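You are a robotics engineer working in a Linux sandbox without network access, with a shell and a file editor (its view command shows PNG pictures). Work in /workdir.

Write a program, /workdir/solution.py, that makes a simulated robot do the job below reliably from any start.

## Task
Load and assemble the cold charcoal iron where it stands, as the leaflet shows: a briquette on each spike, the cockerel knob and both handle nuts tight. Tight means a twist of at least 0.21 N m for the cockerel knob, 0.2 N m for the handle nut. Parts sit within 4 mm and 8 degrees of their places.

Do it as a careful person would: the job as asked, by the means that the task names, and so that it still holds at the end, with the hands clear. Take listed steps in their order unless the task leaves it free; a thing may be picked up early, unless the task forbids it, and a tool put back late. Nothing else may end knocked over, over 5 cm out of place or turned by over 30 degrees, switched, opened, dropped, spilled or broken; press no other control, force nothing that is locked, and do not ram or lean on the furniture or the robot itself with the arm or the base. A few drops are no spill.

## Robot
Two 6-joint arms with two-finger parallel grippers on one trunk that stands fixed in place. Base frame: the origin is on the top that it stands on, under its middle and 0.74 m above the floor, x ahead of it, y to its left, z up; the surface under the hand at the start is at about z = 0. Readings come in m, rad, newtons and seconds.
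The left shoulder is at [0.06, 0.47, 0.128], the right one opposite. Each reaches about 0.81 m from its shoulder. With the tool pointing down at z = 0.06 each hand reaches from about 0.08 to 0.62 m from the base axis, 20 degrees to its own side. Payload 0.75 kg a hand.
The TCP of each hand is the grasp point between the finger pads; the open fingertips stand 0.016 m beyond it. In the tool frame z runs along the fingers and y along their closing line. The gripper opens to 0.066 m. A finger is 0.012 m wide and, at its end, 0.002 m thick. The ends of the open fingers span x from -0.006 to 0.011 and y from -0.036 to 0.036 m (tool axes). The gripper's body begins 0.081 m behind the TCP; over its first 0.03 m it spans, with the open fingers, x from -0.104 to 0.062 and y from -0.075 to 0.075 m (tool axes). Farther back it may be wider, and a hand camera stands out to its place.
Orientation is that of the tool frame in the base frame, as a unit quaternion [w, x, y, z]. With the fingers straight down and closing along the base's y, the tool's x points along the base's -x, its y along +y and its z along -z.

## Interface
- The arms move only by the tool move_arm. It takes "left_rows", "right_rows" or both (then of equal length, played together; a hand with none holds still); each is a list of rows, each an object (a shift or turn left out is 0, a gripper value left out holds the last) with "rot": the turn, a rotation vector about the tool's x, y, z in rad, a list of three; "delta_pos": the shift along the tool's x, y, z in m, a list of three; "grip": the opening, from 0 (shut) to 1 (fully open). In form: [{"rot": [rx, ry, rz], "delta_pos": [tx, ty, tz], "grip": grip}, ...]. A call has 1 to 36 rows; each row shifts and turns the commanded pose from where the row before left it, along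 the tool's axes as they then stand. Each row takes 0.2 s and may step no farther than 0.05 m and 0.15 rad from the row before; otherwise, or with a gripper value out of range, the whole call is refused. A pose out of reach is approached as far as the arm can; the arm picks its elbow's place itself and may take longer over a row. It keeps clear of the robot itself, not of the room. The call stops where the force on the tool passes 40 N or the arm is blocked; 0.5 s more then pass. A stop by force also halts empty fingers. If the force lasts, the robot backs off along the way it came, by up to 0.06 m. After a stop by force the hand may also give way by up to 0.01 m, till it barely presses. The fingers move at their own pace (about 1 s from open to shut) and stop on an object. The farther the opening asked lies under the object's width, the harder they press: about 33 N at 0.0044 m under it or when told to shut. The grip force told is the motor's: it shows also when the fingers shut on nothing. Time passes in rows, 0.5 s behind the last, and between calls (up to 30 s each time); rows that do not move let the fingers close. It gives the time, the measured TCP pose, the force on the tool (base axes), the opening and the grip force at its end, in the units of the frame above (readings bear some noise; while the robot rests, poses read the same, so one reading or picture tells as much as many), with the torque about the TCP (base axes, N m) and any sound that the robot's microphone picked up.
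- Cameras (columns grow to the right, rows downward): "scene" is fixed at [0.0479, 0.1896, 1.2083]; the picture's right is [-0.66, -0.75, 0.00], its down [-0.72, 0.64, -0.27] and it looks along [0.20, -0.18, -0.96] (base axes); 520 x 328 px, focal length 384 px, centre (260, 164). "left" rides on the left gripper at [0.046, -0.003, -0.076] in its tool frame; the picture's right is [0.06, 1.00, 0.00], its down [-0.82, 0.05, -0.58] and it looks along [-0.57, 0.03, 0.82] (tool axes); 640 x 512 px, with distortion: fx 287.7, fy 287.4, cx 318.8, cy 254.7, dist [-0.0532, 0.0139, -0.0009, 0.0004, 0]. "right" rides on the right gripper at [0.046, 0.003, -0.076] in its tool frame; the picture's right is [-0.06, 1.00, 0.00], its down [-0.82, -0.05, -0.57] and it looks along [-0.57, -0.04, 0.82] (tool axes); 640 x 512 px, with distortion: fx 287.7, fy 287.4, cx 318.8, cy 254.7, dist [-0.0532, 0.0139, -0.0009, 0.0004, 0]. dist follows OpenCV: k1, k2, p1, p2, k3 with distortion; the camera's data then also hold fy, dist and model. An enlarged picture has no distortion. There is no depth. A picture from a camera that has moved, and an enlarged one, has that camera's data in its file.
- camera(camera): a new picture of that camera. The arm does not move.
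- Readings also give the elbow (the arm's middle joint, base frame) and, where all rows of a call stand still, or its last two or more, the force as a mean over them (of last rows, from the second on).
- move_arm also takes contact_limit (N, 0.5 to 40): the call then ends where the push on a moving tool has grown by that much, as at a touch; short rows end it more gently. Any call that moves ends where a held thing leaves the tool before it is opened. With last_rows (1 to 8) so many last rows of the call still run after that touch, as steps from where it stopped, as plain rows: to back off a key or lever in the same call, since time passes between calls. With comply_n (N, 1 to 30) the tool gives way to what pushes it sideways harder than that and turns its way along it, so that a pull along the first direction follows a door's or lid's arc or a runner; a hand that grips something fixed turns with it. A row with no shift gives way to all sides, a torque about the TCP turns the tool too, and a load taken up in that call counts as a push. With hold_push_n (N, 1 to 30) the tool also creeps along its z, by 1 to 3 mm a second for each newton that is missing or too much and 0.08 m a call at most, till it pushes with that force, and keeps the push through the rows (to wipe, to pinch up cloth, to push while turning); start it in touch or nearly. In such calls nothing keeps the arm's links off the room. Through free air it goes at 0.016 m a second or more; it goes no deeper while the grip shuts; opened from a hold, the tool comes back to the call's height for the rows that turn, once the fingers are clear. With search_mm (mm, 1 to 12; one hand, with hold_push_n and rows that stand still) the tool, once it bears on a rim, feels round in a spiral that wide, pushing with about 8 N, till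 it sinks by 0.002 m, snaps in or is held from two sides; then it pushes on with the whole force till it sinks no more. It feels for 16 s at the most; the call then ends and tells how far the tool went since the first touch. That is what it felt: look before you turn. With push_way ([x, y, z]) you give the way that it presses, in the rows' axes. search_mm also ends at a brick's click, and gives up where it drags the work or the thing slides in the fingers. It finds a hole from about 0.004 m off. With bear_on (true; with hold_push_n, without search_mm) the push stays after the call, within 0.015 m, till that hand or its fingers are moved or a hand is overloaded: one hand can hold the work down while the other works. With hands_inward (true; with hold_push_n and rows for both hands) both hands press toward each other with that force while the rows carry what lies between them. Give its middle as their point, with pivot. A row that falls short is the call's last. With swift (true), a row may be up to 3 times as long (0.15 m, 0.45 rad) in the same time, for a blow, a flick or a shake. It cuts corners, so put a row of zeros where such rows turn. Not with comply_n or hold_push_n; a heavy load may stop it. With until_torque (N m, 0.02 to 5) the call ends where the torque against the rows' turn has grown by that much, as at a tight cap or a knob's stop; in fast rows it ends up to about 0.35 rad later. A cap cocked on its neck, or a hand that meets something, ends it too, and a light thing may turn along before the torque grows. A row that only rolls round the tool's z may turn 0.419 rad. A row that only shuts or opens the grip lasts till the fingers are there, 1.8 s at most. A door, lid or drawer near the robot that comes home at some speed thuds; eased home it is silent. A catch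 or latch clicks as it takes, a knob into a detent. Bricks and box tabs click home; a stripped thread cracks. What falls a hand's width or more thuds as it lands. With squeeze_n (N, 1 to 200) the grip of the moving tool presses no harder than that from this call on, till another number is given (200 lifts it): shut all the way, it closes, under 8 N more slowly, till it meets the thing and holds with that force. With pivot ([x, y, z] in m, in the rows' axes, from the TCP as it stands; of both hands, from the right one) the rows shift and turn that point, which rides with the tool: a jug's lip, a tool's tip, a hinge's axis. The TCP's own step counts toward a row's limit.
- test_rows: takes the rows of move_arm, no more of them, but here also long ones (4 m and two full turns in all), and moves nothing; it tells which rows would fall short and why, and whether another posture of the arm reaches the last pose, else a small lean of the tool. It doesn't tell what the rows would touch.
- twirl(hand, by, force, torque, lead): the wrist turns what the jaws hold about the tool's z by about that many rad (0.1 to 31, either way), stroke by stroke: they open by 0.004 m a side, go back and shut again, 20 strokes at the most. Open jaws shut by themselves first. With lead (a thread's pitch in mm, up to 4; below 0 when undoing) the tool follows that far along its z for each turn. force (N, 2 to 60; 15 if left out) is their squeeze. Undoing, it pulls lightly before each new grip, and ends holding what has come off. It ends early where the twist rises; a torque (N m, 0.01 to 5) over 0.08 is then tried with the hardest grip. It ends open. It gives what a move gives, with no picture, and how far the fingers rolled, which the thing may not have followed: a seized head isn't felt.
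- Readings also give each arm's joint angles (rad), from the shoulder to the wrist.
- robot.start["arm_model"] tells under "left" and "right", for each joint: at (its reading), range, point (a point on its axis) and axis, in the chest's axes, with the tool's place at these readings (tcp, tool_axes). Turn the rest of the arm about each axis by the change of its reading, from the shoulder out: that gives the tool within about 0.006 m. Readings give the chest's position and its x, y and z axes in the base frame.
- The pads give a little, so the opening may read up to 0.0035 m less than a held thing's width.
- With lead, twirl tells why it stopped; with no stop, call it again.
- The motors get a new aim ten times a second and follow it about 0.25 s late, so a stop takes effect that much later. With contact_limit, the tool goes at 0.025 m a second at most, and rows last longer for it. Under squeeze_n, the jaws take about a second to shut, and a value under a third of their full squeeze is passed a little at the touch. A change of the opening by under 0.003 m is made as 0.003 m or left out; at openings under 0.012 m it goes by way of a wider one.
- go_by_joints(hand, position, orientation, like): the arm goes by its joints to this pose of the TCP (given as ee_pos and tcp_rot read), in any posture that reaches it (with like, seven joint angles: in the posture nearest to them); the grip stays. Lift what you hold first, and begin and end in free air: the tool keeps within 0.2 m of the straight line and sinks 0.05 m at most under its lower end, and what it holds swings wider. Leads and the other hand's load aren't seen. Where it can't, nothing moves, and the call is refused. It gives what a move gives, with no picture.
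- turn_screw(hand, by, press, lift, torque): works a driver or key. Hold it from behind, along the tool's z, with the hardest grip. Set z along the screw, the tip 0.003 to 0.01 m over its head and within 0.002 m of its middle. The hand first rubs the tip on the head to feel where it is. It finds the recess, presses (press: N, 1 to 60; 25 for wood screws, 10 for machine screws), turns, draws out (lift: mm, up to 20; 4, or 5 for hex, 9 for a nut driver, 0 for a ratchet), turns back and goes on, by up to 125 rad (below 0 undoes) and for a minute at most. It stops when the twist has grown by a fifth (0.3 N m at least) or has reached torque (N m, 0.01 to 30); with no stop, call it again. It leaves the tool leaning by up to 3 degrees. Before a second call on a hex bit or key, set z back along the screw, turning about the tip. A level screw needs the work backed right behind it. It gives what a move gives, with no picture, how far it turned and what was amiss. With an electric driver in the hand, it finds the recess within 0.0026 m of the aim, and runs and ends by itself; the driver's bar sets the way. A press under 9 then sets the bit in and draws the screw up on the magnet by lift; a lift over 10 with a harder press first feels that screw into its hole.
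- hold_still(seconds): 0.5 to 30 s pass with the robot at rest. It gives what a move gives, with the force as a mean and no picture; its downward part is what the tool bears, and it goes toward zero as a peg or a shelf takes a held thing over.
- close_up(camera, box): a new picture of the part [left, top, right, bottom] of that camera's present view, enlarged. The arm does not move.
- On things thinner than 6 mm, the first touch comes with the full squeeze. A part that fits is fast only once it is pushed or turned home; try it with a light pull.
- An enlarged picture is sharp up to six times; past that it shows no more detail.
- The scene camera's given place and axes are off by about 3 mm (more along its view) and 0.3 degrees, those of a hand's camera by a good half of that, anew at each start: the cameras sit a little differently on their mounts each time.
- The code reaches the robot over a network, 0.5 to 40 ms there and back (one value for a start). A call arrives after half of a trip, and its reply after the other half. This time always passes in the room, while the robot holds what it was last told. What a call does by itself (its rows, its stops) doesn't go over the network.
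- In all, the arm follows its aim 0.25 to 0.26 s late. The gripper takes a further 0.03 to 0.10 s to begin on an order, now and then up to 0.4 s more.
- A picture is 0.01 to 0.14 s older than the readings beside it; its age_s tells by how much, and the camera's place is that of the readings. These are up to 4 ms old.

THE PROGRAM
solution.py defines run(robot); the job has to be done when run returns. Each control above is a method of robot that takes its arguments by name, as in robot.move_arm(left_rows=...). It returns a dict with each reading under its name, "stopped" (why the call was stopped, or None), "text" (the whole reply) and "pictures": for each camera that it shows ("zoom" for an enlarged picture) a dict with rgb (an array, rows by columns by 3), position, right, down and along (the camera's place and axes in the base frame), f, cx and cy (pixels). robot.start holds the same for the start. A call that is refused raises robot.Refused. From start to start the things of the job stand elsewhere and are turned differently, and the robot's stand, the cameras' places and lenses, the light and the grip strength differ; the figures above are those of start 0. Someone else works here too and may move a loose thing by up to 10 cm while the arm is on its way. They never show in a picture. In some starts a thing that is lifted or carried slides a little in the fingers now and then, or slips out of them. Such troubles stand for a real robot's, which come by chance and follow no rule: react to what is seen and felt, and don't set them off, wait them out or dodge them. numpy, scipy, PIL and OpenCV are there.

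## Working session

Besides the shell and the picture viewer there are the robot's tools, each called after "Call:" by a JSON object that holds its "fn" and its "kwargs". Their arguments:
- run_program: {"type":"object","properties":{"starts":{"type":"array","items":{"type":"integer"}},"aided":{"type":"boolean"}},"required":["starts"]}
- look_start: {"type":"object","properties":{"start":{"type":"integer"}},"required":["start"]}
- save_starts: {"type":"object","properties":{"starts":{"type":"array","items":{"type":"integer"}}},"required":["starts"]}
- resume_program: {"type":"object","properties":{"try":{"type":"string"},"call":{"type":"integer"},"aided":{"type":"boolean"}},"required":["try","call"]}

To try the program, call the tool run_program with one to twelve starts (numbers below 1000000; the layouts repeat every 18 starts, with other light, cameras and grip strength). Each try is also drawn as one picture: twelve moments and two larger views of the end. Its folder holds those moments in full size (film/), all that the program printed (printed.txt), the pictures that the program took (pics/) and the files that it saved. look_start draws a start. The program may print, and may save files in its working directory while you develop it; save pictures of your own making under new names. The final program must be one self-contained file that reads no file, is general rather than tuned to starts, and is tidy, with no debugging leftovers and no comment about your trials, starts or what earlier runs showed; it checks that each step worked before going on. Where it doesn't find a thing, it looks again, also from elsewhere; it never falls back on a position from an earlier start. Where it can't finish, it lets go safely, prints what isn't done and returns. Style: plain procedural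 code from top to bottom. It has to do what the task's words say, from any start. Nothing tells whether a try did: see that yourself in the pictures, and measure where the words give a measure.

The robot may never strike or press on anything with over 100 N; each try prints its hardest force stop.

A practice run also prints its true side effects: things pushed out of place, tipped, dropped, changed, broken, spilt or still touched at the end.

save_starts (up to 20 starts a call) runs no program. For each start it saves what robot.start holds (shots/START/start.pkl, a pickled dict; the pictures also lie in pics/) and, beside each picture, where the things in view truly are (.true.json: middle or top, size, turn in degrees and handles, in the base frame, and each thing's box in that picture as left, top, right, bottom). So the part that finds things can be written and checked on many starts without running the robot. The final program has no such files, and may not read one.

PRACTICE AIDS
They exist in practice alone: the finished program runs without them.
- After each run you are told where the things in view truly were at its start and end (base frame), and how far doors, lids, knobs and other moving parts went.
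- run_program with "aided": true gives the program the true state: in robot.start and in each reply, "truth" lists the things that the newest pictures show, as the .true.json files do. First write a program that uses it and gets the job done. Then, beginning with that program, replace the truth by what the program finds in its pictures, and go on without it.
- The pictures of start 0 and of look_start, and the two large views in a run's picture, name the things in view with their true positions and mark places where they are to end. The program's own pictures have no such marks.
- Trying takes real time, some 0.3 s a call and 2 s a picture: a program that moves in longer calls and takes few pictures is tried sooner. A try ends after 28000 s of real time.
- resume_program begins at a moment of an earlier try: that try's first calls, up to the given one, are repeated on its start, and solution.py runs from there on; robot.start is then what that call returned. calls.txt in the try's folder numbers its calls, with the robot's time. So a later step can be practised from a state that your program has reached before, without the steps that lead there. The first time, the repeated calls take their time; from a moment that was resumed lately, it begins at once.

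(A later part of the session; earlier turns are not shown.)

```bash
cd /workdir && cat src/60_survey.py src/62_find.py
```

```text
# ---------------------------------------------------------------- getting to know the arms and the table

OVERVIEWS = {"right": [((0.32, -0.1, 0.26), 0), ((0.41, -0.09, 0.25), -8), ((0.42, -0.28, 0.25), 0),
                       ((0.29, -0.28, 0.25), 0), ((0.25, -0.26, 0.25), 22)],
             "left": [((0.32, 0.07, 0.26), 0), ((0.41, 0.12, 0.25), -8), ((0.33, 0.22, 0.25), 0), ((0.26, 0.2, 0.25), 15)]}


def begin(robot):
    S.robot, S.arm, S.busy = robot, {}, {hand: True for hand in HANDS}
    S.landmarks, S.sightings, S.doubt = [], [], np.zeros((0, 0))
    S.fixtures, S.parts, S.iron_in_doubt = [thing(TRUNK, pose())], [], False
    for hand in HANDS:
        lens = robot.start["pictures"][hand]
        S.arm[hand] = Record(errors=np.zeros(18), lens=lens, load=None, ground=None,
                             mount=inverse(read_pose(robot.start, hand)) @ camera_pose(lens))
        take_reading(hand, robot.start)


def overview(hand, place, pitch):
    """A wide picture from high above. The first one also tells the table's usual tones."""
    use(hand)
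    travel(hand, tool_pose(place, pitch=pitch * DEG), FULL_OPENING)
    picture = look(hand)
    if S.arm[hand].ground is None:
        camera = camera_of(picture)
        shown = tones(picture.image)[cover(picture, camera, own_fingers(picture, camera)) == 0]
        S.arm[hand].ground = np.median(shown[shown[:, 0] > np.median(shown[:, 0]) - 0.4], axis=0)
    return picture


def rough_sighting(picture, frame, yaws, radius):
    """Find the body with a camera whose pose may still be some degrees off."""
    camera = camera_of(picture)
    guesses = [thing(BODY, frame @ spin(EZ, yaw * DEG)) for yaw in yaws]
    fits = []
    for seen in search(guesses, picture, camera, radius, detail=3 * MM)[:6]:
        doubt = seen_from(camera, seen.frame, 5, 3) + spread((10, 10, 1), (0.1, 0.1, 4))
        for reach in (12 * MM, 4 * MM):
            seen = fit(BODY, seen.frame, [(picture, camera)], doubt, reach=reach)
        fits.append(seen)
    best = max(fits, key=lambda seen: seen.support ** 3 * seen.length)
    return best if best.support > 0.85 and best.length > 0.3 else None


def sight(landmark, picture, shift=1.0, rotation=0.5, others=()):
    """Fit a landmark in a picture and add that to the calibration. Gives the fit, if it is good."""
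    camera = camera_of(picture)
    seen = fit(landmark.shape, landmark.frame, [(picture, camera)], seen_from(camera, landmark.frame, shift, rotation), others)
    if seen.support < 0.8 or seen.length < 0.08:
        return None
    add_sighting(landmark, picture, camera, seen)
    return seen


def calibration_views(hand, count):
    """Poses that look at the body and differ as much as possible in their joint angles."""
    middle = carry(S.body.frame, np.array([15, 0, 60]) * MM)
    tools = [viewpoint(middle, yaw * DEG, pitch * DEG, roll * DEG, distance) for yaw in range(-180, 180, 30)
             for pitch in (-35, -15, 0, 20) for roll in (-25, 0, 25) for distance in (0.2, 0.25)]
    tools = [tool for tool in tools if tool[2, 3] > 0.15 and tool[0, 3] < 0.42 and strain(hand, tool, 0.015) < 2.5]
    joints = np.array([joints_for(hand, tool) for tool in tools]) * [2, 1.5, 1, 1.5, 1.5, 0.6]
    apart, chosen = norm(joints - np.median(joints, axis=0)), []
    while len(chosen) < count and apart.max() > 0:
        index = apart.argmax()
        if is_free(hand, tools[index], room=35 * MM):
            chosen.append(index)
            apart = np.minimum(apart, norm(joints - joints[index]))
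        apart[index] = 0
    return [tools[index] for index in sorted(chosen, key=lambda index: joints[index, 5])]


def calibrate_arm(hand):
    """Find the iron's body, then work out this arm's errors from how it looks from many sides."""
    for place, pitch in OVERVIEWS[hand]:
        picture = overview(hand, place, pitch)
        if S.landmarks:
            seen = rough_sighting(picture, S.body.frame, range(-8, 9, 4), 0.05)
        else:
            below = ray_to_level(picture, camera_of(picture), picture.centre * [1, 0.5], BOARD_HEIGHT * MM)
            seen = rough_sighting(picture, pose(below), range(0, 360, 5), 0.16)
        if seen:
            break
    else:
        raise Trouble("the iron's body was not found")
    if not S.landmarks:
        level = pose(np.r_[seen.frame[:2, 3], BOARD_HEIGHT * MM], turn(EZ * np.arctan2(seen.frame[1, 0], seen.frame[0, 0])))
        S.body = make_landmark(BODY, level, spread((50, 50, 0.2), (0.05, 0.05, 10)))
        S.fixtures.append(S.body)
    pictures, earlier = [picture], list(S.sightings)
    add_sighting(S.body, picture, camera_of(picture), seen)
    calibrate()
    for tool in calibration_views(hand, 8):
        try:
            travel(hand, tool)
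        except Trouble:
            continue
        pictures.append(look(hand, carry(S.body.frame, BODY.corners), 15 * MM))
        seen = rough_sighting(pictures[-1], S.body.frame, (-3, 0, 3), 0.025)
        if seen:
            add_sighting(S.body, pictures[-1], camera_of(pictures[-1]), seen)
            calibrate()
    S.sightings = earlier
    if sum(sight(S.body, picture) is not None for picture in pictures) < 5:
        raise Trouble("the " + hand + " arm could not be calibrated")
    calibrate()


# ---------------------------------------------------------------- the loose parts

STOCK = [(LID, 1), (GRATE, 1), (HANDLE, 1), (BRIQUETTE, 6), (POST, 2), (KNOB, 1), (NUT, 2)]
# The ways that a part may rest, in degrees: the tilt of its axis, its roll about it, the yaws that differ.
ATTITUDES = {"lid": [(0, 0, range(0, 360, 6))], "grate": [(0, 0, range(0, 360, 6))],
             "handle": [(0, 0, range(0, 180, 6)), (90, 90, range(0, 180, 6))],
             "briquette": [(0, 0, range(0, 60, 10)), (90, 0, range(0, 180, 10))],
             "post": [(0, 0, [0]), (90, 0, range(0, 180, 10)), (45, 0, range(0, 360, 15))],
             "nut": [(0, 0, [0]), (180, 0, [0]), (90, 0, range(0, 360, 15))],
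             "knob": [(0, 0, range(0, 360, 20))] + [(90, roll, range(0, 360, 15)) for roll in range(0, 360, 60)]
             + [(tilt, roll, range(0, 360, 15)) for tilt in (110, 128) for roll in (90, -90)]}


def ground_at(place):
    """The height of what a part would stand on there."""
    on_board = depth_outside(BOARD.pieces[0], carry(inverse(S.board.frame), np.r_[place[:2], 4 * MM])) < 0
    return BOARD_HEIGHT * MM if on_board else 0.0


def is_level(place, radius):
    return len({ground_at(point) for point in place[:2] + circle(radius, corners=8)}) == 1


def at_ease(part):
    """The part's rotation with its tilt brought to the nearest one in which it rests on level ground."""
    axis = part.frame[:3, 2]
    tilt, tilts = angle_between(axis, EZ), np.array((0, 90, 110) if part.shape is KNOB else (0, 90, 180)) * DEG
    return turn(unit(np.cross(EZ, axis)) * (tilts[np.abs(tilts - tilt).argmin()] - tilt)) @ part.frame[:3, :3]


def levelled(frame, height):
    return pose(np.r_[frame[:2, 3], height], turn(EZ * np.arctan2(frame[1, 0], frame[0, 0])))


def resting(shape, place, rotation):
    """The part turned so, and set down at this place."""
    return thing(shape, pose(np.r_[place[:2], ground_at(place) - lowest(thing(shape, pose(rotation=rotation)))], rotation))


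def views_of(item, pictures):
    """The three pictures that show a thing largest and clear of the fingers, one for each standpoint."""
    ranked, views = [], []
    for picture in pictures:
        camera, points = camera_of(picture), carry(item.frame, item.shape.corners[::5])
        clear = in_picture(picture, pixels(picture, camera, points)) & ~hidden(points, camera[:3, 3], own_fingers(picture, camera), 0)
        if clear.mean() > 0.5:
            ranked.append((clear.mean() ** 3 * picture.f / norm(camera[:3, 3] - item.frame[:3, 3]), picture, camera))
    for _, picture, camera in sorted(ranked, key=lambda entry: -entry[0]):
        if all(norm(camera[:3, 3] - other[:3, 3]) > 0.02 for _, other in views):
            views.append((picture, camera))
    return views[:3]


def merit(seen):
    return seen.length * (seen.support - 0.7)


def identify(shapes, picture, spot, radius, pictures, others):
    """The part of one of these shapes that best explains what the pictures show around a spot of one of them."""
    camera, fits = camera_of(picture), []
    for shape in shapes:
        large = shape.radius > 50 * MM
        for tilt, roll, yaws in ATTITUDES[shape.name]:
            guesses = []
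            for yaw in yaws:
                guess = resting(shape, ray_to_level(picture, camera, spot, 0.02),
                                turn(EZ * yaw * DEG) @ turn(EY * tilt * DEG) @ turn(EZ * roll * DEG))
                guesses.append(thing(shape, pose(ray_to_level(picture, camera, spot, guess.frame[2, 3]), guess.frame[:3, :3])))
            fits += search(guesses, picture, camera, radius, others, (2.5 if large else 1) * MM)[:2]
    best, fits = Record(support=0.0, length=0.0), sorted(fits, key=lambda seen: -seen.score)
    for seen in [seen for seen in fits[:10] if seen.score > max(0.4, fits[0].score - 0.12)]:
        views = views_of(seen, pictures) or [(picture, camera)]
        doubt = spread((10, 10, 4), (4, 4, 10) if seen.shape.radius > 50 * MM else 15)
        seen = fit(seen.shape, seen.frame, [(picture, camera)], spread((10, 10, 1), (1, 1, 10)), others, 4 * MM)
        seen = fit(seen.shape, seen.frame, views, doubt, others, 5 * MM)
        best = seen if merit(seen) > merit(best) else best
    return best


def blobs(picture, colour, known):
    """The patches of a colour that no known thing explains: their middles, areas and radii."""
    camera = camera_of(picture)
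    small = shrunk(picture, camera[2, 3] / MM)
    explained = cv2.dilate(cover(small, camera, own_fingers(small, camera) + known), np.ones((9, 9)))
    mask = ((colour_maps(picture.hand, small.image)[colour] > 0.5) & (explained == 0)).astype(np.uint8)
    mask = cv2.morphologyEx(cv2.morphologyEx(mask, cv2.MORPH_CLOSE, np.ones((3, 3))), cv2.MORPH_OPEN, np.ones((4, 4)))
    _, _, boxes, middles = cv2.connectedComponentsWithStats(mask)
    for box, middle in zip(boxes[1:], middles[1:]):
        spot = middle * picture.f / small.f
        place = ray_to_level(picture, camera, spot, 0.02)
        size = carry(inverse(camera), place)[2] / small.f
        if -0.05 < place[0] < 0.62 and abs(place[1]) < 0.55:
            yield spot, box[4] * size ** 2, box[2:4].max() / 2 * size


def missing(shape):
    return dict((one.name, count) for one, count in STOCK)[shape.name] - sum(part.shape is shape for part in S.parts)


def loose(shape):
    return [part for part in S.parts if part.shape is shape and not part.placed]


def forget(part):
    S.parts = [other for other in S.parts if other is not part]


def detect(pictures, least_support):
    """Add the missing parts that these pictures show."""
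    for shapes, areas in (([LID], (4000, 40000)), ([HANDLE], (400, 8000)), ([POST, KNOB, NUT], (120, 5000)),
                          ([GRATE], (4000, 30000)), ([BRIQUETTE], (200, 5000))):
        for picture in sorted(pictures, key=lambda picture: picture.f * (1 if areas[0] > 300 else -1)):
            tried = []
            while any(missing(shape) for shape in shapes):
                known = [item for item in obstacles() if item is not S.board]
                patches = [patch for patch in blobs(picture, shapes[0].colour, known) if areas[0] < patch[1] / MM ** 2 < areas[1]
                           and all(norm(patch[0] - spot) > 3 for spot in tried)]
                if not patches:
                    break
                spot, _, radius = patches[0]
                tried.append(spot)
                seen = identify(shapes, picture, spot, min(radius + 10 * MM, 70 * MM), pictures, known)
                DEBUG(seen, picture, spot)
                if seen.support > least_support and seen.length > 4 * seen.shape.radius and gap([seen], known) > -4 * MM:
                    S.parts.append(Record(shape=seen.shape, frame=seen.frame, support=seen.support, placed=False))
                    if missing(seen.shape) < 0:
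                        forget(min(loose(seen.shape), key=lambda part: part.support))


def find_fixture(shape, frame, pictures):
    """Fit the board or the leaflet, beginning where it would stand beside the body."""
    views = [(picture, camera_of(picture)) for picture in pictures]
    fits = []
    for reaches in ((50, 15, 4), (25, 10, 4), (10, 4)):
        seen = thing(shape, frame)
        for reach in reaches:
            seen = fit(shape, levelled(seen.frame, frame[2, 3]), views, spread((30, 30, 0.1), (0.02, 0.02, 5)), [S.body], reach * MM)
        fits.append(seen)
    S.fixtures.append(thing(shape, levelled(max(fits, key=lambda seen: seen.support).frame, frame[2, 3])))
    return S.fixtures[-1]


def survey():
    """Find the board, the leaflet and all loose parts, from the pictures of both hands."""
    wide, pictures = [], []
    for hand in HANDS:
        calibrate_arm(hand)
        for place, pitch in OVERVIEWS[hand]:
            wide.append(overview(hand, place, pitch))
            pictures += [wide[-1]] + details(hand)
    S.board = find_fixture(BOARD, S.body.frame @ pose(np.array([10, 35, 0]) * MM), wide)
    S.leaflet = find_fixture(LEAFLET, S.body.frame @ pose(np.array([10, 215, -BOARD_HEIGHT]) * MM), wide)
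    for least_support in (0.84, 0.77):
        detect(pictures, least_support)


def details(hand):
    """Enlarged pictures of all that the hand's camera sees past its open fingers."""
    return [make_picture(hand, S.robot.close_up(camera=hand, box=box)["pictures"]["zoom"])
            for box in ([0, 0, 320, 256], [320, 0, 640, 256], [160, 100, 480, 356])]
```

```bash
cd /workdir && cat src/70_plan.py
```

```text
# ---------------------------------------------------------------- planning how to take a part and put it down

def turns_about(axis, step):
    return [spin(axis, angle * DEG) for angle in range(0, 360, step)]


def flipped(turns):
    return turns + [one @ spin(EX, np.pi) for one in turns]


def make_grips(point, tip, widths, pitches, cost=0.0):
    """Tool poses in a part's frame, with the fingertips so many mm beyond a point. widths tells for each yaw
    of the jaws what they meet. Grips with a cost of their own are kept for tight places."""
    return [Record(frame=tool_pose(np.array(point) * MM, yaw * DEG, pitch * DEG) @ pose(EZ * (tip - 16) * MM),
                   width=width * MM, pitch=pitch, spare=cost > 0,
                   cost=cost + min(abs(pitch), 60) / 30 + 0.5 * (width > min(widths.values())))
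            for yaw, width in widths.items() for pitch in pitches]


def steep_grips(heights, tip, widths):
    """Grips for a lying part: the usual one, then shallower ones at other heights along its axis."""
    return make_grips((0, 0, heights[0]), tip, widths, STEEP) + \
        [grip for height in heights for grip in make_grips((0, 0, height), 3, widths, STEEP, 1)]


HOVER = 40 * MM
GENTLE = [0, 6, -6, 12, -12, 18, -18, 25, -25]
STEEP = [angle * way for angle in [*range(32, 100, 5), 110, 125, 140] for way in (1, -1)]
ALL_ROUND, HEXAGON = range(0, 360, 15), {90: 24.6, 0: 28.4}
GRIPS = {"lid": make_grips((0, 0, 15), 8, dict.fromkeys(ALL_ROUND, 20), GENTLE),
         "grate": make_grips((*GRATE_KNOB, 41), 9, dict.fromkeys(ALL_ROUND, 14), GENTLE),
         "handle": make_grips((0, 0, 0), 6, {0: 27.8}, GENTLE + [32, -32])
         + [grip for x in (-20, 20) for grip in make_grips((x, 0, 0), 6, {0: 27.2}, GENTLE + [32, -32], 1)],
         "briquette": make_grips((0, 0, 13), 7, HEXAGON, GENTLE) + steep_grips((13, 0), 7, HEXAGON),
         "post": make_grips((0, 0, 25.5), 9, {0: 22}, GENTLE) + steep_grips((25.5,), 5, {0: 22}),
         "nut": make_grips((0, 0, 2.5), 7, {0: 25.8}, GENTLE) + steep_grips((2.5,), 6, {0: 25.8}),
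         "knob": make_grips((0, 0, 2), 6.5, {0: 26}, GENTLE) + steep_grips((2, -3, 5), 6, {0: 26})}
# The turns of a part that make no difference to a grip or to its place.
SAME = {"lid": [pose()], "grate": [pose()], "handle": flipped(turns_about(EZ, 180)), "briquette": flipped(turns_about(EZ, 60)),
        "post": flipped(turns_about(EZ, 10)), "nut": turns_about(EZ, 10), "knob": turns_about(EZ, 10)}


RIGHTS_ITSELF = {"knob": 30, "nut": 15, "briquette": 10}  # from a lean of so many degrees, when let go


def strain(hand, tool, lift):
    """How awkward a pose and the one above it are for the arm; infinite if it cannot take them."""
    spare = np.inf
    for height in (lift, 0):
        if tool[2, 2] > -0.5 or np.min(spare) < 0.04:
            return np.inf
        joints = joints_for(hand, shifted(tool, EZ * height))
        spare = np.minimum(spare, np.minimum(joints - JOINT_LOW, JOINT_HIGH - joints))
    return 2 * np.maximum(1 - spare / [0.3, 0.3, 0.5, 0.3, 0.3, 0.3], 0).sum() + 0.1 * abs(joints[5]) + 0.3 * abs(joints[3]) if spare.min() > 0.04 else np.inf


def crowding(tool, width, others, part):
    """How tight it is for the open gripper at this pose; infinite if it has no room."""
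    if lowest(thing(PALM, tool)) < 6 * MM:
        return np.inf
    tips = gap(fingers(tool, width), others, 6 * MM)
    palm = gap([thing(PALM, tool)], others + [part], 20 * MM) if tips > 1.2 * MM else 0
    return (20 * MM - palm) / (8 * MM) + (6 * MM - tips) / (3 * MM) if palm > 6 * MM else np.inf


def easiest(hand, part, choices, lift, width):
    """Of these choices, each a tool pose, the part's pose and an extra cost, the easiest, with its whole cost."""
    best, others, least = (None, None, np.inf), obstacles(part), np.inf
    for tool, frame, cost in sorted(((tool, frame, cost + strain(hand, tool, lift)) for tool, frame, cost in choices),
                                    key=lambda choice: choice[2]):
        if cost == np.inf or cost + min(least, 0.7) > best[2] - 0.1:
            break
        tight = crowding(tool, width, others, thing(part.shape, frame))
        best, least = (tool, frame, cost + tight) if cost + tight < best[2] else best, min(least, tight)
    return best


def picks_of(part, frame, steepest=180, hands=HANDS, lift=HOVER):
    """For each hand and grip, the easiest way to take the part where it has this pose; the best first."""
    picks = []
    for spare in (False, True):
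        grips = [grip for grip in GRIPS[part.shape.name] if abs(grip.pitch) <= steepest and grip.spare == spare]
        for hand, grip in [(hand, grip) for hand in hands for grip in grips if not spare or len(picks) < 3]:
            choices = [(frame @ same @ grip.frame, frame, grip.cost) for same in SAME[part.shape.name]]
            opening = grip.width + (6 if spare else 8) * MM
            tool, _, cost = easiest(hand, part, choices, lift, opening)
            if tool is not None:
                picks.append(Record(hand=hand, grip=grip, cost=cost, tool=tool, held=inverse(tool) @ frame, opening=opening))
    return sorted(picks, key=lambda pick: pick.cost)


def best_move(part, picks, goals_of, lift):
    """The best of these picks with which the part can be lowered by lift into a goal.
    goals_of gives for a pick the poses to choose from, each with an extra cost."""
    best = None
    for pick in picks:
        if best and pick.cost >= best.cost:
            break
        choices = [(goal @ inverse(pick.held), goal, pick.cost + extra) for goal, extra in goals_of(pick)]
        _, goal, cost = easiest(pick.hand, part, choices, lift, pick.grip.width + 6 * MM)
        if goal is not None and (best is None or cost < best.cost):
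            best = Record(**{**vars(pick), "goal": goal, "cost": cost, "part": part, "final": False,
                             "goals_of": goals_of, "lift": lift})
    return best


def final_move(part, picks, step):
    """A move into the part's place. What is screwed on is held along its axis."""
    goals = [(seat_of(step) @ same, 0) for same in SAME[part.shape.name]]
    picks = [pick for pick in picks if abs(pick.grip.pitch) <= (0 if step.torque else 32)]
    move = best_move(part, picks, lambda pick: goals, step.depth + (7 if step.torque else 18) * MM)
    if move:
        move.final = True
    return move


def standing_move(part, picks, spot):
    """A move that stands the part upright at a free spot."""
    def goals_of(pick):
        axis = pick.held[:3, 2] * np.sign(pick.held[:3, 2] @ pick.grip.frame[2, :3])
        pitch = np.arctan2(axis[0], -axis[2]) / DEG
        leans = [lean for lean in range(0, RIGHTS_ITSELF.get(part.shape.name, 0) + 1, 5) if lean == 0 or abs(pitch) - lean > 35]
        return [(resting(part.shape, spot, (tool_pose(spot, yaw * DEG, (pitch - np.sign(pitch) * lean) * DEG) @ pick.held)[:3, :3]).frame,
                 lean / 10) for lean in leans if abs(pitch) - lean < 60 for yaw in range(0, 360, 30)]
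    return best_move(part, picks, goals_of, HOVER)


def free_spots(part, giver, taker):
    """Places with level ground and room all round, in easy reach of both hands: the best first, and well apart."""
    crowd = np.vstack([carry(item.frame, item.shape.skin) for item in obstacles(part)])
    crowd, ranked, spots = crowd[crowd[:, 2] > (BOARD_HEIGHT + 1) * MM], [], []
    for x in np.arange(0.14, 0.5, 0.02):
        for y in np.arange(-0.4, 0.3, 0.02):
            spot = np.array([x, y, 0.03])
            distances = norm(crowd[:, :2] - spot[:2]) - part.shape.radius
            room = (distances - 0.5 * np.maximum(crowd[:, 2] - 0.06, 0)).min()
            reach = max(norm((spot - shoulder(giver))[:2]) - 0.09, norm((spot - shoulder(taker))[:2]))
            if distances.min() > 20 * MM and reach < 0.56 and is_level(spot, part.shape.radius + 12 * MM):
                ranked.append((0.1 * norm(spot[:2] - part.frame[:2, 3]) - min(room, 0.07) + max(reach - 0.5, 0), spot))
    for _, spot in sorted(ranked, key=lambda entry: entry[0]):
        if len(spots) < 10 and all(norm(spot - other) > 0.05 for other in spots) and \
                gap([resting(part.shape, spot, np.eye(3))], obstacles(part, S.board)) > -0.1 * MM:
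            spots.append(spot)
    return spots


def hands_for(step):
    """The hands that reach a step's place."""
    tool = tool_pose(carry(seat_of(step), GRIPS[step.shape.name][0].frame[:3, 3]))
    return [hand for hand in HANDS if not step.torque or strain(hand, tool, step.depth + 7 * MM) < np.inf]


def is_upright(part):
    return max((part.frame @ same)[2, 2] for same in SAME[part.shape.name]) > np.cos(20 * DEG)


def staging_move(part, picks, step):
    """A move that stands the part where a hand can take it into its place, or at least stands it up."""
    moves = []
    for giver in [hand for hand in HANDS if any(pick.hand == hand for pick in picks)]:
        for taker in sorted({giver, *hands_for(step)}):
            wanted = len(moves) + 3
            for spot in free_spots(part, giver, taker):
                move = len(moves) < wanted and standing_move(part, [pick for pick in picks if pick.hand == giver], spot)
                upright = resting(part.shape, spot, np.eye(3)).frame
                onward = move and final_move(part, picks_of(part, upright, 0 if step.torque else 18, [taker]), step)
                if onward or move and not is_upright(part):
                    move.cost += onward.cost if onward else 4
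                    moves.append(move)
    return min(moves, key=lambda move: move.cost, default=None)


def turning_move(part, picks, step):
    """A move that lays the part down elsewhere, turned so that it can be stood upright afterwards."""
    moves = []
    for hand in sorted({pick.hand for pick in picks}, key=lambda hand: min(pick.cost for pick in picks if pick.hand == hand)):
        for spot in free_spots(part, hand, hand):
            for yaw in range(0, 360, 30):
                frame = resting(part.shape, spot, turn(EZ * yaw * DEG) @ at_ease(part)).frame
                move = best_move(part, [pick for pick in picks if pick.hand == hand], lambda pick: [(frame, 0)], HOVER)
                onward = move and (standing_move(part, picks_of(part, frame, 92, [hand]), spot) if step else Record(cost=0))
                if onward:
                    move.cost += onward.cost
                    moves.append(move)
            if len(moves) > 2:
                break
        if moves:
            return min(moves, key=lambda move: move.cost)


def next_move(step):
    """What to do next for a step: put a part in its place, or first make that possible."""
    for part in sorted(loose(step.shape), key=lambda part: min(norm(part.frame[:2, 3] - other.frame[:2, 3]) for other in obstacles(part)), reverse=True):
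        move = final_move(part, picks_of(part, part.frame, 0 if step.torque else 32, hands_for(step)), step)
        if move:
            return move
    parts = [(part, picks_of(part, part.frame)) for part in loose(step.shape)]
    for prepare in (staging_move, turning_move):
        for part, picks in parts:
            move = (prepare is staging_move or not is_upright(part)) and prepare(part, picks, step)
            if move:
                return move
    for part, _ in parts:
        for other in sorted((other for other in S.parts if other is not part and not other.placed),
                            key=lambda other: norm(other.frame[:2, 3] - part.frame[:2, 3]))[:2]:
            move = norm(other.frame[:2, 3] - part.frame[:2, 3]) < other.shape.radius + 0.06 and turning_move(other, picks_of(other, other.frame), None)
            if move:
                return move
    raise Trouble("no way to take a " + step.shape.name)
```

```bash
cd /workdir && cat src/80_handle.py
```

```text
# ---------------------------------------------------------------- handling the parts

SQUEEZE = {"briquette": 18}  # N; all else gets the full squeeze
PAD = np.array([0, 0, 10 * MM])
# The ways that a part may slide in the fingers.
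SLIDES = [pose(PAD) @ spin(axis, angle * DEG) @ pose(-PAD) for axis, angles in ((EY, (6, 14, 25)), (EZ, (7,)))
          for angle in np.r_[angles, np.negative(angles)]] + [pose(way * 5 * MM) for way in (EX, -EX, EZ, -EZ)]


def in_view(*left_out):
    """The things that may hide another."""
    return obstacles(S.board, *left_out)


def differ(shape, one, other):
    """How far apart two poses of a part are: in place, and in turn where that can be told."""
    if shape in (POST, NUT, KNOB):
        return norm(one[:3, 3] - other[:3, 3]), angle_between(one[:3, 2], other[:3, 2])
    return norm(one[:3, 3] - other[:3, 3]), norm(change_to(one, other)[3:])


def inspect(hand, part):
    """Measure a part's pose from where the hand is. Tells whether the part is still there."""
    picture = look(hand, carry(part.frame, part.shape.corners))
    views, others = [(picture, camera_of(picture))], in_view(part)
    seen = fit(part.shape, part.frame, views, spread((4, 4, 2), 6), others, 4 * MM)
    if seen.support < 0.85:
        seen = search([part], picture, views[0][1], 12 * MM, others)[0]
        seen = fit(part.shape, seen.frame, views, spread((3, 3, 3), 10), others)
    upright = pose(seen.frame[:3, 3], at_ease(seen))
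    if differ(part.shape, seen.frame, upright)[1] < 4 * DEG and is_level(seen.frame[:3, 3], part.shape.radius):
        level = fit(part.shape, upright, views, spread(2, (0.1, 0.1, 4)), others, 2 * MM)
        seen = level if level.support > seen.support - 0.03 else seen
    NOTE("inspect", part, seen, part.frame, picture)
    if seen.support > 0.8:
        part.frame = seen.frame
    return seen.support > 0.8


def check_load(hand, width):
    """Measure how the hand holds its part, which may have slid."""
    arm, load = S.arm[hand], S.arm[hand].load
    if not -7 * MM < arm.width - width < 4 * MM:
        raise Trouble("the " + load.shape.name + " is not in the fingers")
    tool = tool_now(hand)
    picture = look(hand, carry(tool @ load.frame, load.shape.corners))
    views = [(picture, camera_on(hand, ORIGIN))]
    others = [thing(other.shape, inverse(tool) @ other.frame) for other in in_view(load.part)]
    seen = fit(load.shape, load.frame, views, spread((2.5, 0.7, 2.5), (1, 4, 3)), others)
    for _ in range(4):
        slid = [fit(load.shape, slide @ seen.frame, views, spread((4, 1, 4), (3, 5, 5)), others, 4 * MM + 0.03 * load.shape.radius)
                for slide in SLIDES if seen.support < 0.87]
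        seen = max([seen] + slid, key=lambda other: other.length * (other.support - 0.5))
    NOTE("load", load, seen, load.frame, picture)
    if seen.support < 0.75:
        raise Trouble("the " + load.shape.name + " sits oddly in the fingers")
    load.frame = seen.frame


def rise(hand, height, **options):
    """Go straight up, as far as the arm reaches."""
    start = tool_now(hand)
    path = line(hand, start, shifted(start, EZ * height), 0.012)
    reached = [joints for joints in path if joints[2] > JOINT_LOW[2]]
    if len(reached) < len(path):
        reached += sweep(hand, (reached or [S.arm[hand].joints])[-1], raised(hand, S.arm[hand].joints, start[2, 3] + height))
    return follow(hand, reached, **options)


def take(move):
    """Look at the part from close by, grip it and lift it clear. Gives False if it lies otherwise than planned."""
    hand, part, arm = move.hand, move.part, S.arm[move.hand]
    use(hand)
    travel(hand, shifted(move.tool, EZ * HOVER), move.opening)
    planned = part.frame
    if not inspect(hand, part):
        forget(part)
        raise Trouble("the " + part.shape.name + " is not where it was")
    shift, twist = differ(part.shape, planned, part.frame)
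    tool = part.frame @ inverse(move.held)
    if shift > 6 * MM or twist > 6 * DEG or strain(hand, tool, 0) == np.inf:
        return False
    settle(hand, shifted(tool, EZ * 25 * MM), PAD, tolerance=1 * MM, rise=20 * MM, tries=2)
    carefully(move_straight(hand, tool, 0.008))
    miss = settle(hand, tool, PAD, tolerance=0.6 * MM, rise=1.2 * MM, tries=4)
    if norm(miss) > 4 * MM:
        raise Trouble("the fingers do not get to the " + part.shape.name)
    set_grip(hand, 0, squeeze_n=SQUEEZE.get(part.shape.name, 200))
    off = change_to(move.held, inverse(tool_now(hand)) @ part.frame)
    arm.load = Record(shape=part.shape, frame=shifted(move.held, off[:3] * [1, 0, 1]), part=part, taken_at=tool_now(hand))
    NOTE("grip", part, miss, off, arm.width)
    height = 25 * MM
    while height < 0.12 and gap([thing(part.shape, shifted(part.frame, EZ * height))], in_view(part), 6 * MM) < 2 * MM:
        height += 10 * MM
    carefully(rise(hand, height + 10 * MM))
    check_load(hand, move.grip.width)
    return True


def let_go(hand, width, height=HOVER):
    arm = S.arm[hand]
    set_grip(hand, min(width, FULL_OPENING))
    arm.load = None
    rise(hand, height)


def replanned(move):
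    """The move, adapted to how the part is truly held."""
    held = S.arm[move.hand].load.frame
    shift, twist = differ(move.part.shape, held, move.held)
    if shift > 4 * MM or twist > 4 * DEG:
        other = best_move(move.part, [Record(**{**vars(move), "held": held, "cost": 0.0})], move.goals_of, move.lift)
        if other is None:
            raise Trouble("the " + move.part.shape.name + " has slid too far in the fingers")
        move.goal, move.held = other.goal, held
    return move


def put_down(move):
    """Set the part on the table, for a new grip."""
    hand, part, load = move.hand, move.part, S.arm[move.hand].load
    travel(hand, shifted(replanned(move).goal, EZ * HOVER) @ inverse(move.held))
    check_load(hand, move.grip.width)
    tool = replanned(move).goal @ inverse(move.held)
    tool = resting(part.shape, move.goal[:3, 3], (tool @ load.frame)[:3, :3]).frame @ inverse(load.frame)
    carefully(move_straight(hand, shifted(tool, EZ * 6 * MM)))
    carefully(move_straight(hand, shifted(tool, -EZ * 2 * MM), 0.003, touching=True))
    frame = tool_now(hand) @ load.frame
    NOTE("down", part, change_to(tool, tool_now(hand)))
    part.frame = resting(part.shape, frame[:3, 3], at_ease(thing(part.shape, frame))).frame
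    let_go(hand, move.grip.width + 9 * MM)


def iron_things():
    return [S.body] + [part for part in S.parts if part.placed]


def iron_top():
    return max(carry(item.frame, item.shape.corners)[:, 2].max() for item in iron_things())


def iron_face():
    """What shows best where the iron stands: its lid once that is on, else its body."""
    return next((item for item in iron_things() if item.shape is LID), S.body)


def move_iron(change):
    """Note that the iron has slid on the table, with all that is on it."""
    after = levelled(change @ S.body.frame, S.body.frame[2, 3]) @ inverse(S.body.frame)
    for item in iron_things():
        item.frame = after @ item.frame


def in_the_way(hand, tool, *left_out):
    """What may hide the iron from a hand at this pose."""
    load = S.arm[hand].load
    return in_view(*left_out, load and load.part) + ([thing(load.shape, tool @ load.frame)] if load else [])


def shown_length(hand, tool, item):
    """How much of a thing's edges the hand's camera would see from this pose."""
    lens, arm = S.arm[hand].lens, S.arm[hand]
    picture = Record(hand=hand, image=lens["rgb"], f=lens["f"], centre=np.array([lens["cx"], lens["cy"]]), width=arm.width)
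    return visible_edges(item.shape, item.frame, picture, camera_on(hand, tool), in_the_way(hand, tool, item))[2].sum()


def check_iron(move):
    """Look at the iron from above a part's place. Gives how its pose, as this hand sees it, differs from the known one."""
    hand, face = move.hand, iron_face()
    height = max(move.lift, iron_top() + 7 * MM - lowest(thing(move.part.shape, move.goal)))
    tool = shifted(move.goal, EZ * height) @ inverse(move.held)
    if shown_length(hand, tool, face) < 0.15:
        beside = [shifted(tool, np.r_[offset, 0.04]) for offset in circle(0.08, corners=8)]
        tool = max([tool] + [other for other in beside if strain(hand, other, 0) < np.inf],
                   key=lambda other: shown_length(hand, other, face))
    travel(hand, tool)
    picture = look(hand, carry(face.frame, face.shape.corners))
    camera = camera_of(picture)
    doubt = seen_from(camera, face.frame, 0.7, 0.2) + spread((1.5, 1.5, 0), (0, 0, 0.7))
    seen = fit(face.shape, face.frame, [(picture, camera)], doubt, in_the_way(hand, tool_now(hand), face))
    NOTE("guide", face, seen, face.frame, picture)
    if seen.support < 0.8 and seen.length > 0.1:
        rise(hand, 0.08)
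        S.iron_in_doubt = not find_iron([look(hand)])
        raise Trouble("the iron is not where it was")
    change = seen.frame @ inverse(face.frame)
    move_iron(change)
    return change


def seat_of(step):
    """Where a step's part belongs, going by where its guide has come to sit."""
    for earlier in S.steps:
        if earlier.shape is step.guide:
            return earlier.part.frame @ inverse(earlier.seat) @ step.seat
    return S.body.frame @ step.seat


def lower(hand, target):
    """Go down to a pose, once more with a deeper aim if the arm stays a little short of it."""
    carefully(move_straight(hand, target, 0.006, touching=True))
    if 2 * MM < tool_now(hand)[2, 3] - target[2, 3] < 8 * MM:
        carefully(move_straight(hand, shifted(target, -EZ * 2 * MM), 0.006, touching=True))


def swing_down(hand, tip, height):
    """Lower a point of the tool to a height by the shoulder alone, which keeps it best in line."""
    arm = S.arm[hand]
    carefully(follow(hand, np.linspace(arm.joints, swung(hand, arm.joints, tip, height), 4)[1:], touching=True))
    if carry(tool_now(hand), tip)[2] - height > 3 * MM:
        carefully(follow(hand, [swung(hand, arm.joints, tip, height - 2 * MM)], touching=True))


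def is_down(move, height, watched):
    """Whether the held part has come down to a height. A watched one is seen not to have caught and tipped."""
    load = S.arm[move.hand].load
    before = load.frame
    if watched:
        check_load(move.hand, move.grip.width)
    tipped = angle_between(before[:3, 2], load.frame[:3, 2]) * load.shape.radius > 3.5 * MM
    return (tool_now(move.hand) @ load.frame)[2, 3] < height and not tipped


def insert(move, step):
    """Lower the part over its spike, pins or rods. Gives the seat's pose as this hand sees it."""
    hand, part, load = move.hand, move.part, S.arm[move.hand].load
    correction = check_iron(replanned(move))
    travel(hand, shifted(correction @ move.goal, EZ * move.lift) @ inverse(move.held))
    large = part.shape.radius > 50 * MM
    for aside in np.array([(0, 0, 0), (0, 0, 0), (0, 0, 0), (1.5, 0, 0), (-1.5, 0, 0), (0, 1.5, 0), (0, -1.5, 0)]) * MM:
        check_load(hand, move.grip.width)
        seat = correction @ replanned(move).goal
        tool = shifted(seat, aside) @ inverse(load.frame)
        tip = carry(load.frame, EZ * part.shape.corners[:, 2].min() * np.sign(seat[2, 2]))
        carefully(move_straight(hand, shifted(tool, EZ * (step.depth + 6 * MM)), 0.008))
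        miss = settle(hand, shifted(tool, EZ * step.depth), tip, part.shape.radius * large, rise=3.5 * MM, above=6 * MM)
        swing_down(hand, tip, carry(tool, tip)[2] + step.depth - (7 if step.torque else 8) * MM)
        NOTE("entry", part, miss, carry(tool_now(hand), tip) - carry(tool, tip) - EZ * step.depth)
        if is_down(move, seat[2, 3] + step.depth - 3 * MM, large or step.torque > 0):
            if step.torque:
                return seat
            lower(hand, shifted(tool, -EZ * 1 * MM))
            NOTE("seat", part, change_to(tool, tool_now(hand)))
            if is_down(move, seat[2, 3] + 4 * MM, large):
                return seat
        carefully(move_straight(hand, shifted(tool, EZ * (step.depth + 9 * MM)), 0.006))
    S.iron_in_doubt = True
    raise Trouble("the " + part.shape.name + " does not go in")


def sits(part, seat):
    misses = [differ(part.shape, seat @ same, part.frame) for same in SAME[part.shape.name]]
    return any(shift < 3.5 * MM and twist < 6.5 * DEG for shift, twist in misses)


def check_seat(hand, part, seat):
    """Look at a part that was let go in its place. Tells whether it sits there."""
    picture = look(hand, carry(seat, part.shape.corners))
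    seen = fit(part.shape, seat, [(picture, camera_of(picture))], spread((2, 2, 1), (1.5, 1.5, 3)), in_view(part))
    NOTE("placed", part, seen, seat, picture)
    part.frame = seen.frame
    return seen.support > 0.75 and sits(part, seat)
```

```bash
cd /workdir && cat src/85_screw.py src/88_recover.py src/90_main.py
```

```text
# ---------------------------------------------------------------- screwing

STROKE_OPENING = 34 * MM
WRIST_FRICTION = 0.03  # N m of the twist that the wrist tells


def roll_to(hand, angle, **options):
    joints = S.arm[hand].joints
    return follow(hand, sweep(hand, joints, np.r_[joints[:5], angle]), **options)


def around(hand, part, place):
    """The tool's pose for turning a part that is at this place, with the roll that the tool has now."""
    tool = tool_now(hand)
    return tool_pose(place + GRIPS[part.shape.name][0].frame[:3, 3], np.arctan2(-tool[1, 0], -tool[0, 0]))


def stroke_ends(hand, tool, others):
    """The roll readings at which a tightening stroke begins and ends, with the open hand clear of the others."""
    roll, ends = joints_for(hand, tool)[5], []
    for step in (-0.05, 0.05):
        angle = 0.0
        while abs(angle) < 1.7 and abs(roll + SIDE[hand] * (angle + step)) < JOINT_HIGH[5] - 0.1 and \
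                gap(hand_things(tool @ spin(EZ, angle + step), STROKE_OPENING), others, 3 * MM) > 2.5 * MM:
            angle += step
        ends.append(roll + SIDE[hand] * angle)
    return ends


def check_on_stud(hand, part):
    """Measure where a part is on its stud, between the open fingers."""
    picture = look(hand, carry(part.frame, part.shape.corners))
    views, doubt = [(picture, camera_of(picture))], spread((1.5, 1.5, 2), (0.5, 0.5, 10))
    seen = fit(part.shape, part.frame, views, doubt, in_view(part))
    if seen.support < 0.85:
        seen = max([seen] + [fit(part.shape, shifted(part.frame @ other, EZ * height * MM), views, doubt, in_view(part))
                             for other in turns_about(EZ, 20 if part.shape is KNOB else 360) for height in (0, -3)], key=merit)
    NOTE("inspect", part, seen, part.frame, picture)
    if seen.support < 0.7:
        raise Trouble("the " + part.shape.name + " is not seen on its stud")
    part.frame = levelled(seen.frame, seen.frame[2, 3])


def tighten(hand, wanted, last):
    """Grip hard and turn on in small steps, up to the wanted twist. The fingers may slip over a rib
    before they hold best, but must not wander off the part. Gives the twist that the part has borne."""
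    arm = S.arm[hand]
    set_grip(hand, 0, squeeze_n=200)
    start, place, twists, borne = arm.joints[5], tool_now(hand)[:3, 3], [0.0], 0.0
    for angle in np.arange(0.03, min(0.55, abs(last - start)), 0.022):
        reply = roll_to(hand, start + SIDE[hand] * angle, touching=True, relaxed=len(twists) == 1, rest=2)
        carefully(reply)
        twists.append(-read_pose(reply, hand)[:3, 2] @ reply[hand + "_wrist_torque"] - WRIST_FRICTION)
        borne = max(borne, sum(twists[-2:]) / 2)
        if borne > wanted or norm(tool_now(hand)[:3, 3] - place) > 2.5 * MM:
            break
    NOTE("tighten", str(np.round(twists, 2).tolist()), change_to(pose(place), tool_now(hand))[:3] @ tool_now(hand)[:3, :3], "%.1f" % reply[hand + "_grip_force"])
    return borne


def screw_down(hand, step, seat):
    """With the fingers shut on a part that sits on its stud: run it down stroke by stroke, and tighten it."""
    arm, part = S.arm[hand], step.part
    first, last = stroke_ends(hand, around(hand, part, seat[:3, 3] + EZ * 2 * MM), obstacles(part))
    if abs(last - first) < 0.5:
        raise Trouble("there is no room to turn the " + part.shape.name)
    turns, next_look, heights, twists = 0.0, 0.0, [], []
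    while turns < step.depth / MM + 4 and len(twists) < 4:
        before = arm.joints[5]
        stopped = roll_to(hand, last, touching=True, until_torque=0.1)["stopped"]
        part.frame = part.frame @ spin(EZ, -abs(arm.joints[5] - before))
        turns += abs(arm.joints[5] - before) / (2 * np.pi)
        set_grip(hand, STROKE_OPENING)
        roll_to(hand, first)
        if stopped or turns > next_look:
            check_on_stud(hand, part)
            next_look, height = turns + 0.8, part.frame[2, 3] - seat[2, 3]
            NOTE("turns %.2f" % turns, height)
            heights.append(height)
            place = np.r_[part.frame[:2, 3], seat[2, 3] + max(height - 2 * MM, 0.5 * MM)]
            settle(hand, around(hand, part, place), PAD, tolerance=0.7 * MM, rise=2.5 * MM, tries=4)
            at_rest = len(heights) > 2 and heights[-3] - height < 0.5 * MM
            if height > 3 * MM and at_rest:
                raise Trouble("the " + part.shape.name + " does not go down its thread")
            if height < 3 * MM and (stopped or at_rest):
                twists.append(tighten(hand, step.torque + 0.09, last))
                if max(twists) > step.torque + 0.06:
                    break
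                continue
        set_grip(hand, 0, squeeze_n=22)
    set_grip(hand, STROKE_OPENING)
    step.twist = max(twists + [step.twist])
    rise(hand, 30 * MM)


def screw_again(step):
    """Take hold of a part that is on its stud but not yet tight, and go on with it."""
    part = step.part
    picks = picks_of(part, part.frame, 0, hands_for(step), 8 * MM)
    if not picks:
        raise Trouble("there is no way to the " + step.name)
    hand, tool = picks[0].hand, picks[0].tool
    use(hand)
    travel(hand, shifted(tool, EZ * 12 * MM), STROKE_OPENING)
    if not inspect(hand, part) or norm((part.frame - seat_of(step))[:2, 3]) > 5 * MM:
        step.part = None
        forget(part)
        raise Trouble("the " + step.name + " is not on its stud")
    settle(hand, around(hand, part, part.frame[:3, 3] + EZ * 12 * MM), PAD, tolerance=0.7 * MM, rise=4 * MM, tries=3)
    carefully(move_straight(hand, around(hand, part, part.frame[:3, 3]), 0.006))
    settle(hand, around(hand, part, part.frame[:3, 3]), PAD, tolerance=0.7 * MM, rise=2 * MM, tries=4)
    set_grip(hand, 0, squeeze_n=22)
    screw_down(hand, step, seat_of(step))


# ---------------------------------------------------------------- when something is not as expected

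def pictures_from(hand, tool):
    """A wide picture and enlarged ones from this pose; none if the arm cannot get there."""
    try:
        use(hand)
        travel(hand, tool, FULL_OPENING)
    except Trouble:
        return []
    return [look(hand)] + details(hand)


def views_around(place, count):
    """Hands and poses that look at a place from above, from different sides."""
    views = sorted(((strain(hand, tool, 0) + 2 * (not S.busy[hand]), yaw, hand, tool) for hand in HANDS
                    for yaw in range(-90, 91, 30) for pitch in (-10, 10, 25)
                    for tool in [viewpoint(np.r_[place[:2], 0.02], yaw * DEG, pitch * DEG, 0, 0.3)]), key=lambda view: view[0])
    chosen = []
    for cost, yaw, hand, tool in views:
        if cost < np.inf and len(chosen) < count and all(abs(yaw - other[0]) > 45 for other in chosen) and is_free(hand, tool):
            chosen.append((yaw, hand, tool))
    return [(hand, tool) for _, hand, tool in chosen]


def find_iron(pictures):
    """Fit the iron anew, and search for it if it has been moved. Tells whether it was seen."""
    face = iron_face()
    views, others = views_of(face, pictures), [item for item in iron_things() if item is not face]
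    held = [thing(arm.load.shape, tool_now(hand) @ arm.load.frame) for hand, arm in S.arm.items() if arm.load]
    doubt = spread((10, 10, 0.3), (0.1, 0.1, 5))
    best = fit(face.shape, face.frame, views, doubt, others + held, 4 * MM)
    for picture in [picture for picture in pictures if best.support < 0.8 and picture.f < 1.2 * S.arm[picture.hand].lens["f"]]:
        guesses = [thing(face.shape, face.frame @ spin(EZ, yaw * DEG)) for yaw in range(-45, 46, 5)]
        for seen in search(guesses, picture, camera_of(picture), 0.12, held, 3 * MM)[:3]:
            for reach in (8 * MM, 3 * MM):
                moved = [thing(item.shape, seen.frame @ inverse(face.frame) @ item.frame) for item in others]
                seen = fit(face.shape, seen.frame, views_of(seen, pictures), doubt, moved + held, reach)
            best = max(best, seen, key=merit)
    NOTE("iron", change_to(face.frame, best.frame), "%.2f" % best.support, best.length)
    if best.support > 0.8 and best.length > 0.3:
        move_iron(best.frame @ inverse(face.frame))
    return best.support > 0.8 and best.length > 0.3


def confirm(pictures):
    """Forget the loose parts that these pictures do not show where they were."""
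    for part in [part for part in S.parts if not part.placed]:
        seen = fit(part.shape, part.frame, views_of(part, pictures), spread(3, 5), in_view(part))
        if seen.support < 0.7 and seen.length > 3 * part.shape.radius:
            NOTE("forget", part, part.frame[:3, 3], "%.2f" % seen.support)
            forget(part)


def look_again(place):
    """Bring what is known of the table up to date: look around a place, if one is given,
    then at all of it from other sides."""
    rounds = [[] if place is None else views_around(place, 2)] + [[(hand, tool_pose(spot, yaw * DEG, pitch * DEG)) for hand in HANDS
                                          for spot, pitch in OVERVIEWS[hand]] for yaw in (20, -35, 50)]
    for index, views in enumerate(rounds):
        pictures = [picture for hand, tool in views for picture in pictures_from(hand, tool)]
        if index or pictures and norm(place[:2] - S.body.frame[:2, 3]) < 0.15:
            S.iron_in_doubt = not find_iron(pictures) and S.iron_in_doubt
        confirm(pictures)
        for least_support in (0.84, 0.77)[:index + 1]:
            detect(pictures, least_support)
        NOTE("looked", index, str([(shape.name, missing(shape)) for shape, _ in STOCK if missing(shape)]))
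        if not S.iron_in_doubt and not any(missing(shape) for shape, _ in STOCK):
            return


def get_clear(hand):
    """Bring a hand up into free air, empty. What it holds is set down where it was taken. Gives where that part may be."""
    arm, load = S.arm[hand], S.arm[hand].load
    place = tool_now(hand)[:3, 3]
    if load:
        follow(hand, [arm.joints], rest=5)
        if arm.width < 4 * MM:
            arm.load = None
    elif arm.width < STROKE_OPENING - 2 * MM and any(part.placed and norm(part.frame[:3, 3] - place) < 0.03 for part in S.parts):
        set_grip(hand, arm.width + 7 * MM)
    bottom = min(lowest(item) for item in hand_things(tool_now(hand), arm.width, arm.load))
    if bottom < iron_top() + 5 * MM:
        rise(hand, iron_top() + 15 * MM - bottom)
    if arm.load:
        tool = shifted(load.taken_at, EZ * max(ground_at(load.taken_at[:3, 3]) - lowest(thing(load.shape, load.taken_at @ load.frame)), 0))
        travel(hand, shifted(tool, EZ * HOVER))
        move_straight(hand, tool, 0.004, touching=True)
        let_go(hand, arm.width + 8 * MM)
        place = tool[:3, 3]
    if load:
        forget(load.part)
    return place


# ---------------------------------------------------------------- the job

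def make_step(name, shape, place, depth, guide, torque=0.0):
    """A part's seat in the body's frame, how far above it the part first meets what guides it, and its twist."""
    return Record(name=name, shape=shape, seat=pose(np.array(place, float) * MM), depth=depth * MM, guide=guide,
                  torque=torque, twist=0.0, part=None)


def make_steps():
    lid_top, ends = RIM_HEIGHT + LID_TOP, list(zip(("rear", "front"), RODS))
    return ([make_step("grate", GRATE, (0.7, 0, FLOOR_HEIGHT), 48, BODY)]
            + [make_step(f"briquette {index + 1}", BRIQUETTE, (*spike, FLOOR_HEIGHT + GRATE_TOP + 21), 19, GRATE)
               for index, spike in enumerate(SPIKES)]
            + [make_step("lid", LID, (0, 0, RIM_HEIGHT), 15, BODY),
               make_step("cockerel knob", KNOB, (*STUD, lid_top + 8), 12, BODY, 0.21)]
            + [make_step(end + " post", POST, (*rod, lid_top + 27.5), 92, LID) for end, rod in ends]
            + [make_step("handle", HANDLE, (0, 0, lid_top + 65), 37, LID)]
            + [make_step(end + " nut", NUT, (*rod, lid_top + 83), 17, LID, 0.2) for end, rod in ends])


def is_done(step):
    return step.part is not None and (not step.torque or step.twist > step.torque + 0.015)


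def advance(step):
    """Make one move towards a step's end."""
    if step.part:
        screw_again(step)
        return
    for part in loose(step.shape):
        if not step.torque and sits(part, seat_of(step)):
            step.part, part.placed = part, True
            return
    move = next_move(step)
    NOTE("move", move)
    hand, part = move.hand, move.part
    if not take(move):
        return
    if not move.final:
        put_down(move)
        return
    seat = insert(move, step)
    if step.torque:
        part.frame = tool_now(hand) @ S.arm[hand].load.frame
        step.part, part.placed, S.arm[hand].load = part, True, None
        screw_down(hand, step, seat)
        return
    let_go(hand, move.grip.width + 7 * MM)
    if not check_seat(hand, part, seat):
        raise Trouble("the " + part.shape.name + " does not sit right")
    step.part, part.placed = part, True


def do_step(step):
    """Move after move till the step is done. After any trouble, get clear and look at the table again."""
    troubles = 0
    for _ in range(20):
        try:
            advance(step)
        except Trouble as trouble:
            print(f"{step.name}: {trouble}")
            NOTE("TROUBLE", str(trouble))
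            troubles += 1
            if troubles > 5:
                break
            look_again(get_clear(next(hand for hand in HANDS if S.busy[hand])))
        if is_done(step):
            return
    raise Trouble("the " + step.name + " could not be fitted")


def review(steps):
    """Look the iron over from two sides. Gives those of these steps whose parts are not in their places."""
    pictures = [picture for hand, tool in views_around(S.body.frame[:3, 3], 2) for picture in pictures_from(hand, tool)]
    find_iron(pictures)
    amiss = []
    for step in steps:
        part = step.part
        seen = fit(part.shape, part.frame, views_of(part, pictures), spread(2, (2, 2, 5)), in_view(part))
        NOTE("review", step.name, change_to(seat_of(step), seen.frame)[:3], "%.2f" % seen.support, seen.length)
        if seen.length > 3 * part.shape.radius and (seen.support < 0.6 or not sits(seen, seat_of(step))):
            part.frame = seen.frame
            amiss.append(step)
    return amiss


def assemble():
    survey()
    if any(missing(shape) for shape, _ in STOCK):
        look_again(None)
    filling = [step for step in S.steps if step.shape is BRIQUETTE]
    for step in S.steps:
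        for other in review(filling) if step.shape is LID else ():
            other.part.placed, other.part = False, None
            do_step(other)
        do_step(step)
        SAVE(step)
    for step in review([step for step in S.steps if step.shape not in (GRATE, BRIQUETTE)]):
        step.part = None


def run(robot):
    begin(robot)
    S.steps = make_steps()
    try:
        assemble()
    except (Trouble, robot.Refused) as trouble:
        print("Giving up:", trouble)
    for hand in [hand for hand in HANDS if S.busy[hand] and S.landmarks]:
        try:
            get_clear(hand)
            park(hand)
        except (Trouble, robot.Refused) as trouble:
            print(f"The {hand} hand stays where it is:", trouble)
    undone = [step.name for step in S.steps if not is_done(step)]
    print("Not done: " + ", ".join(undone) if undone else "The iron is loaded and assembled.")
    for step in S.steps:
        if step.twist:
            print(f"{step.name}: tightened with {step.twist:.2f} N m")
```

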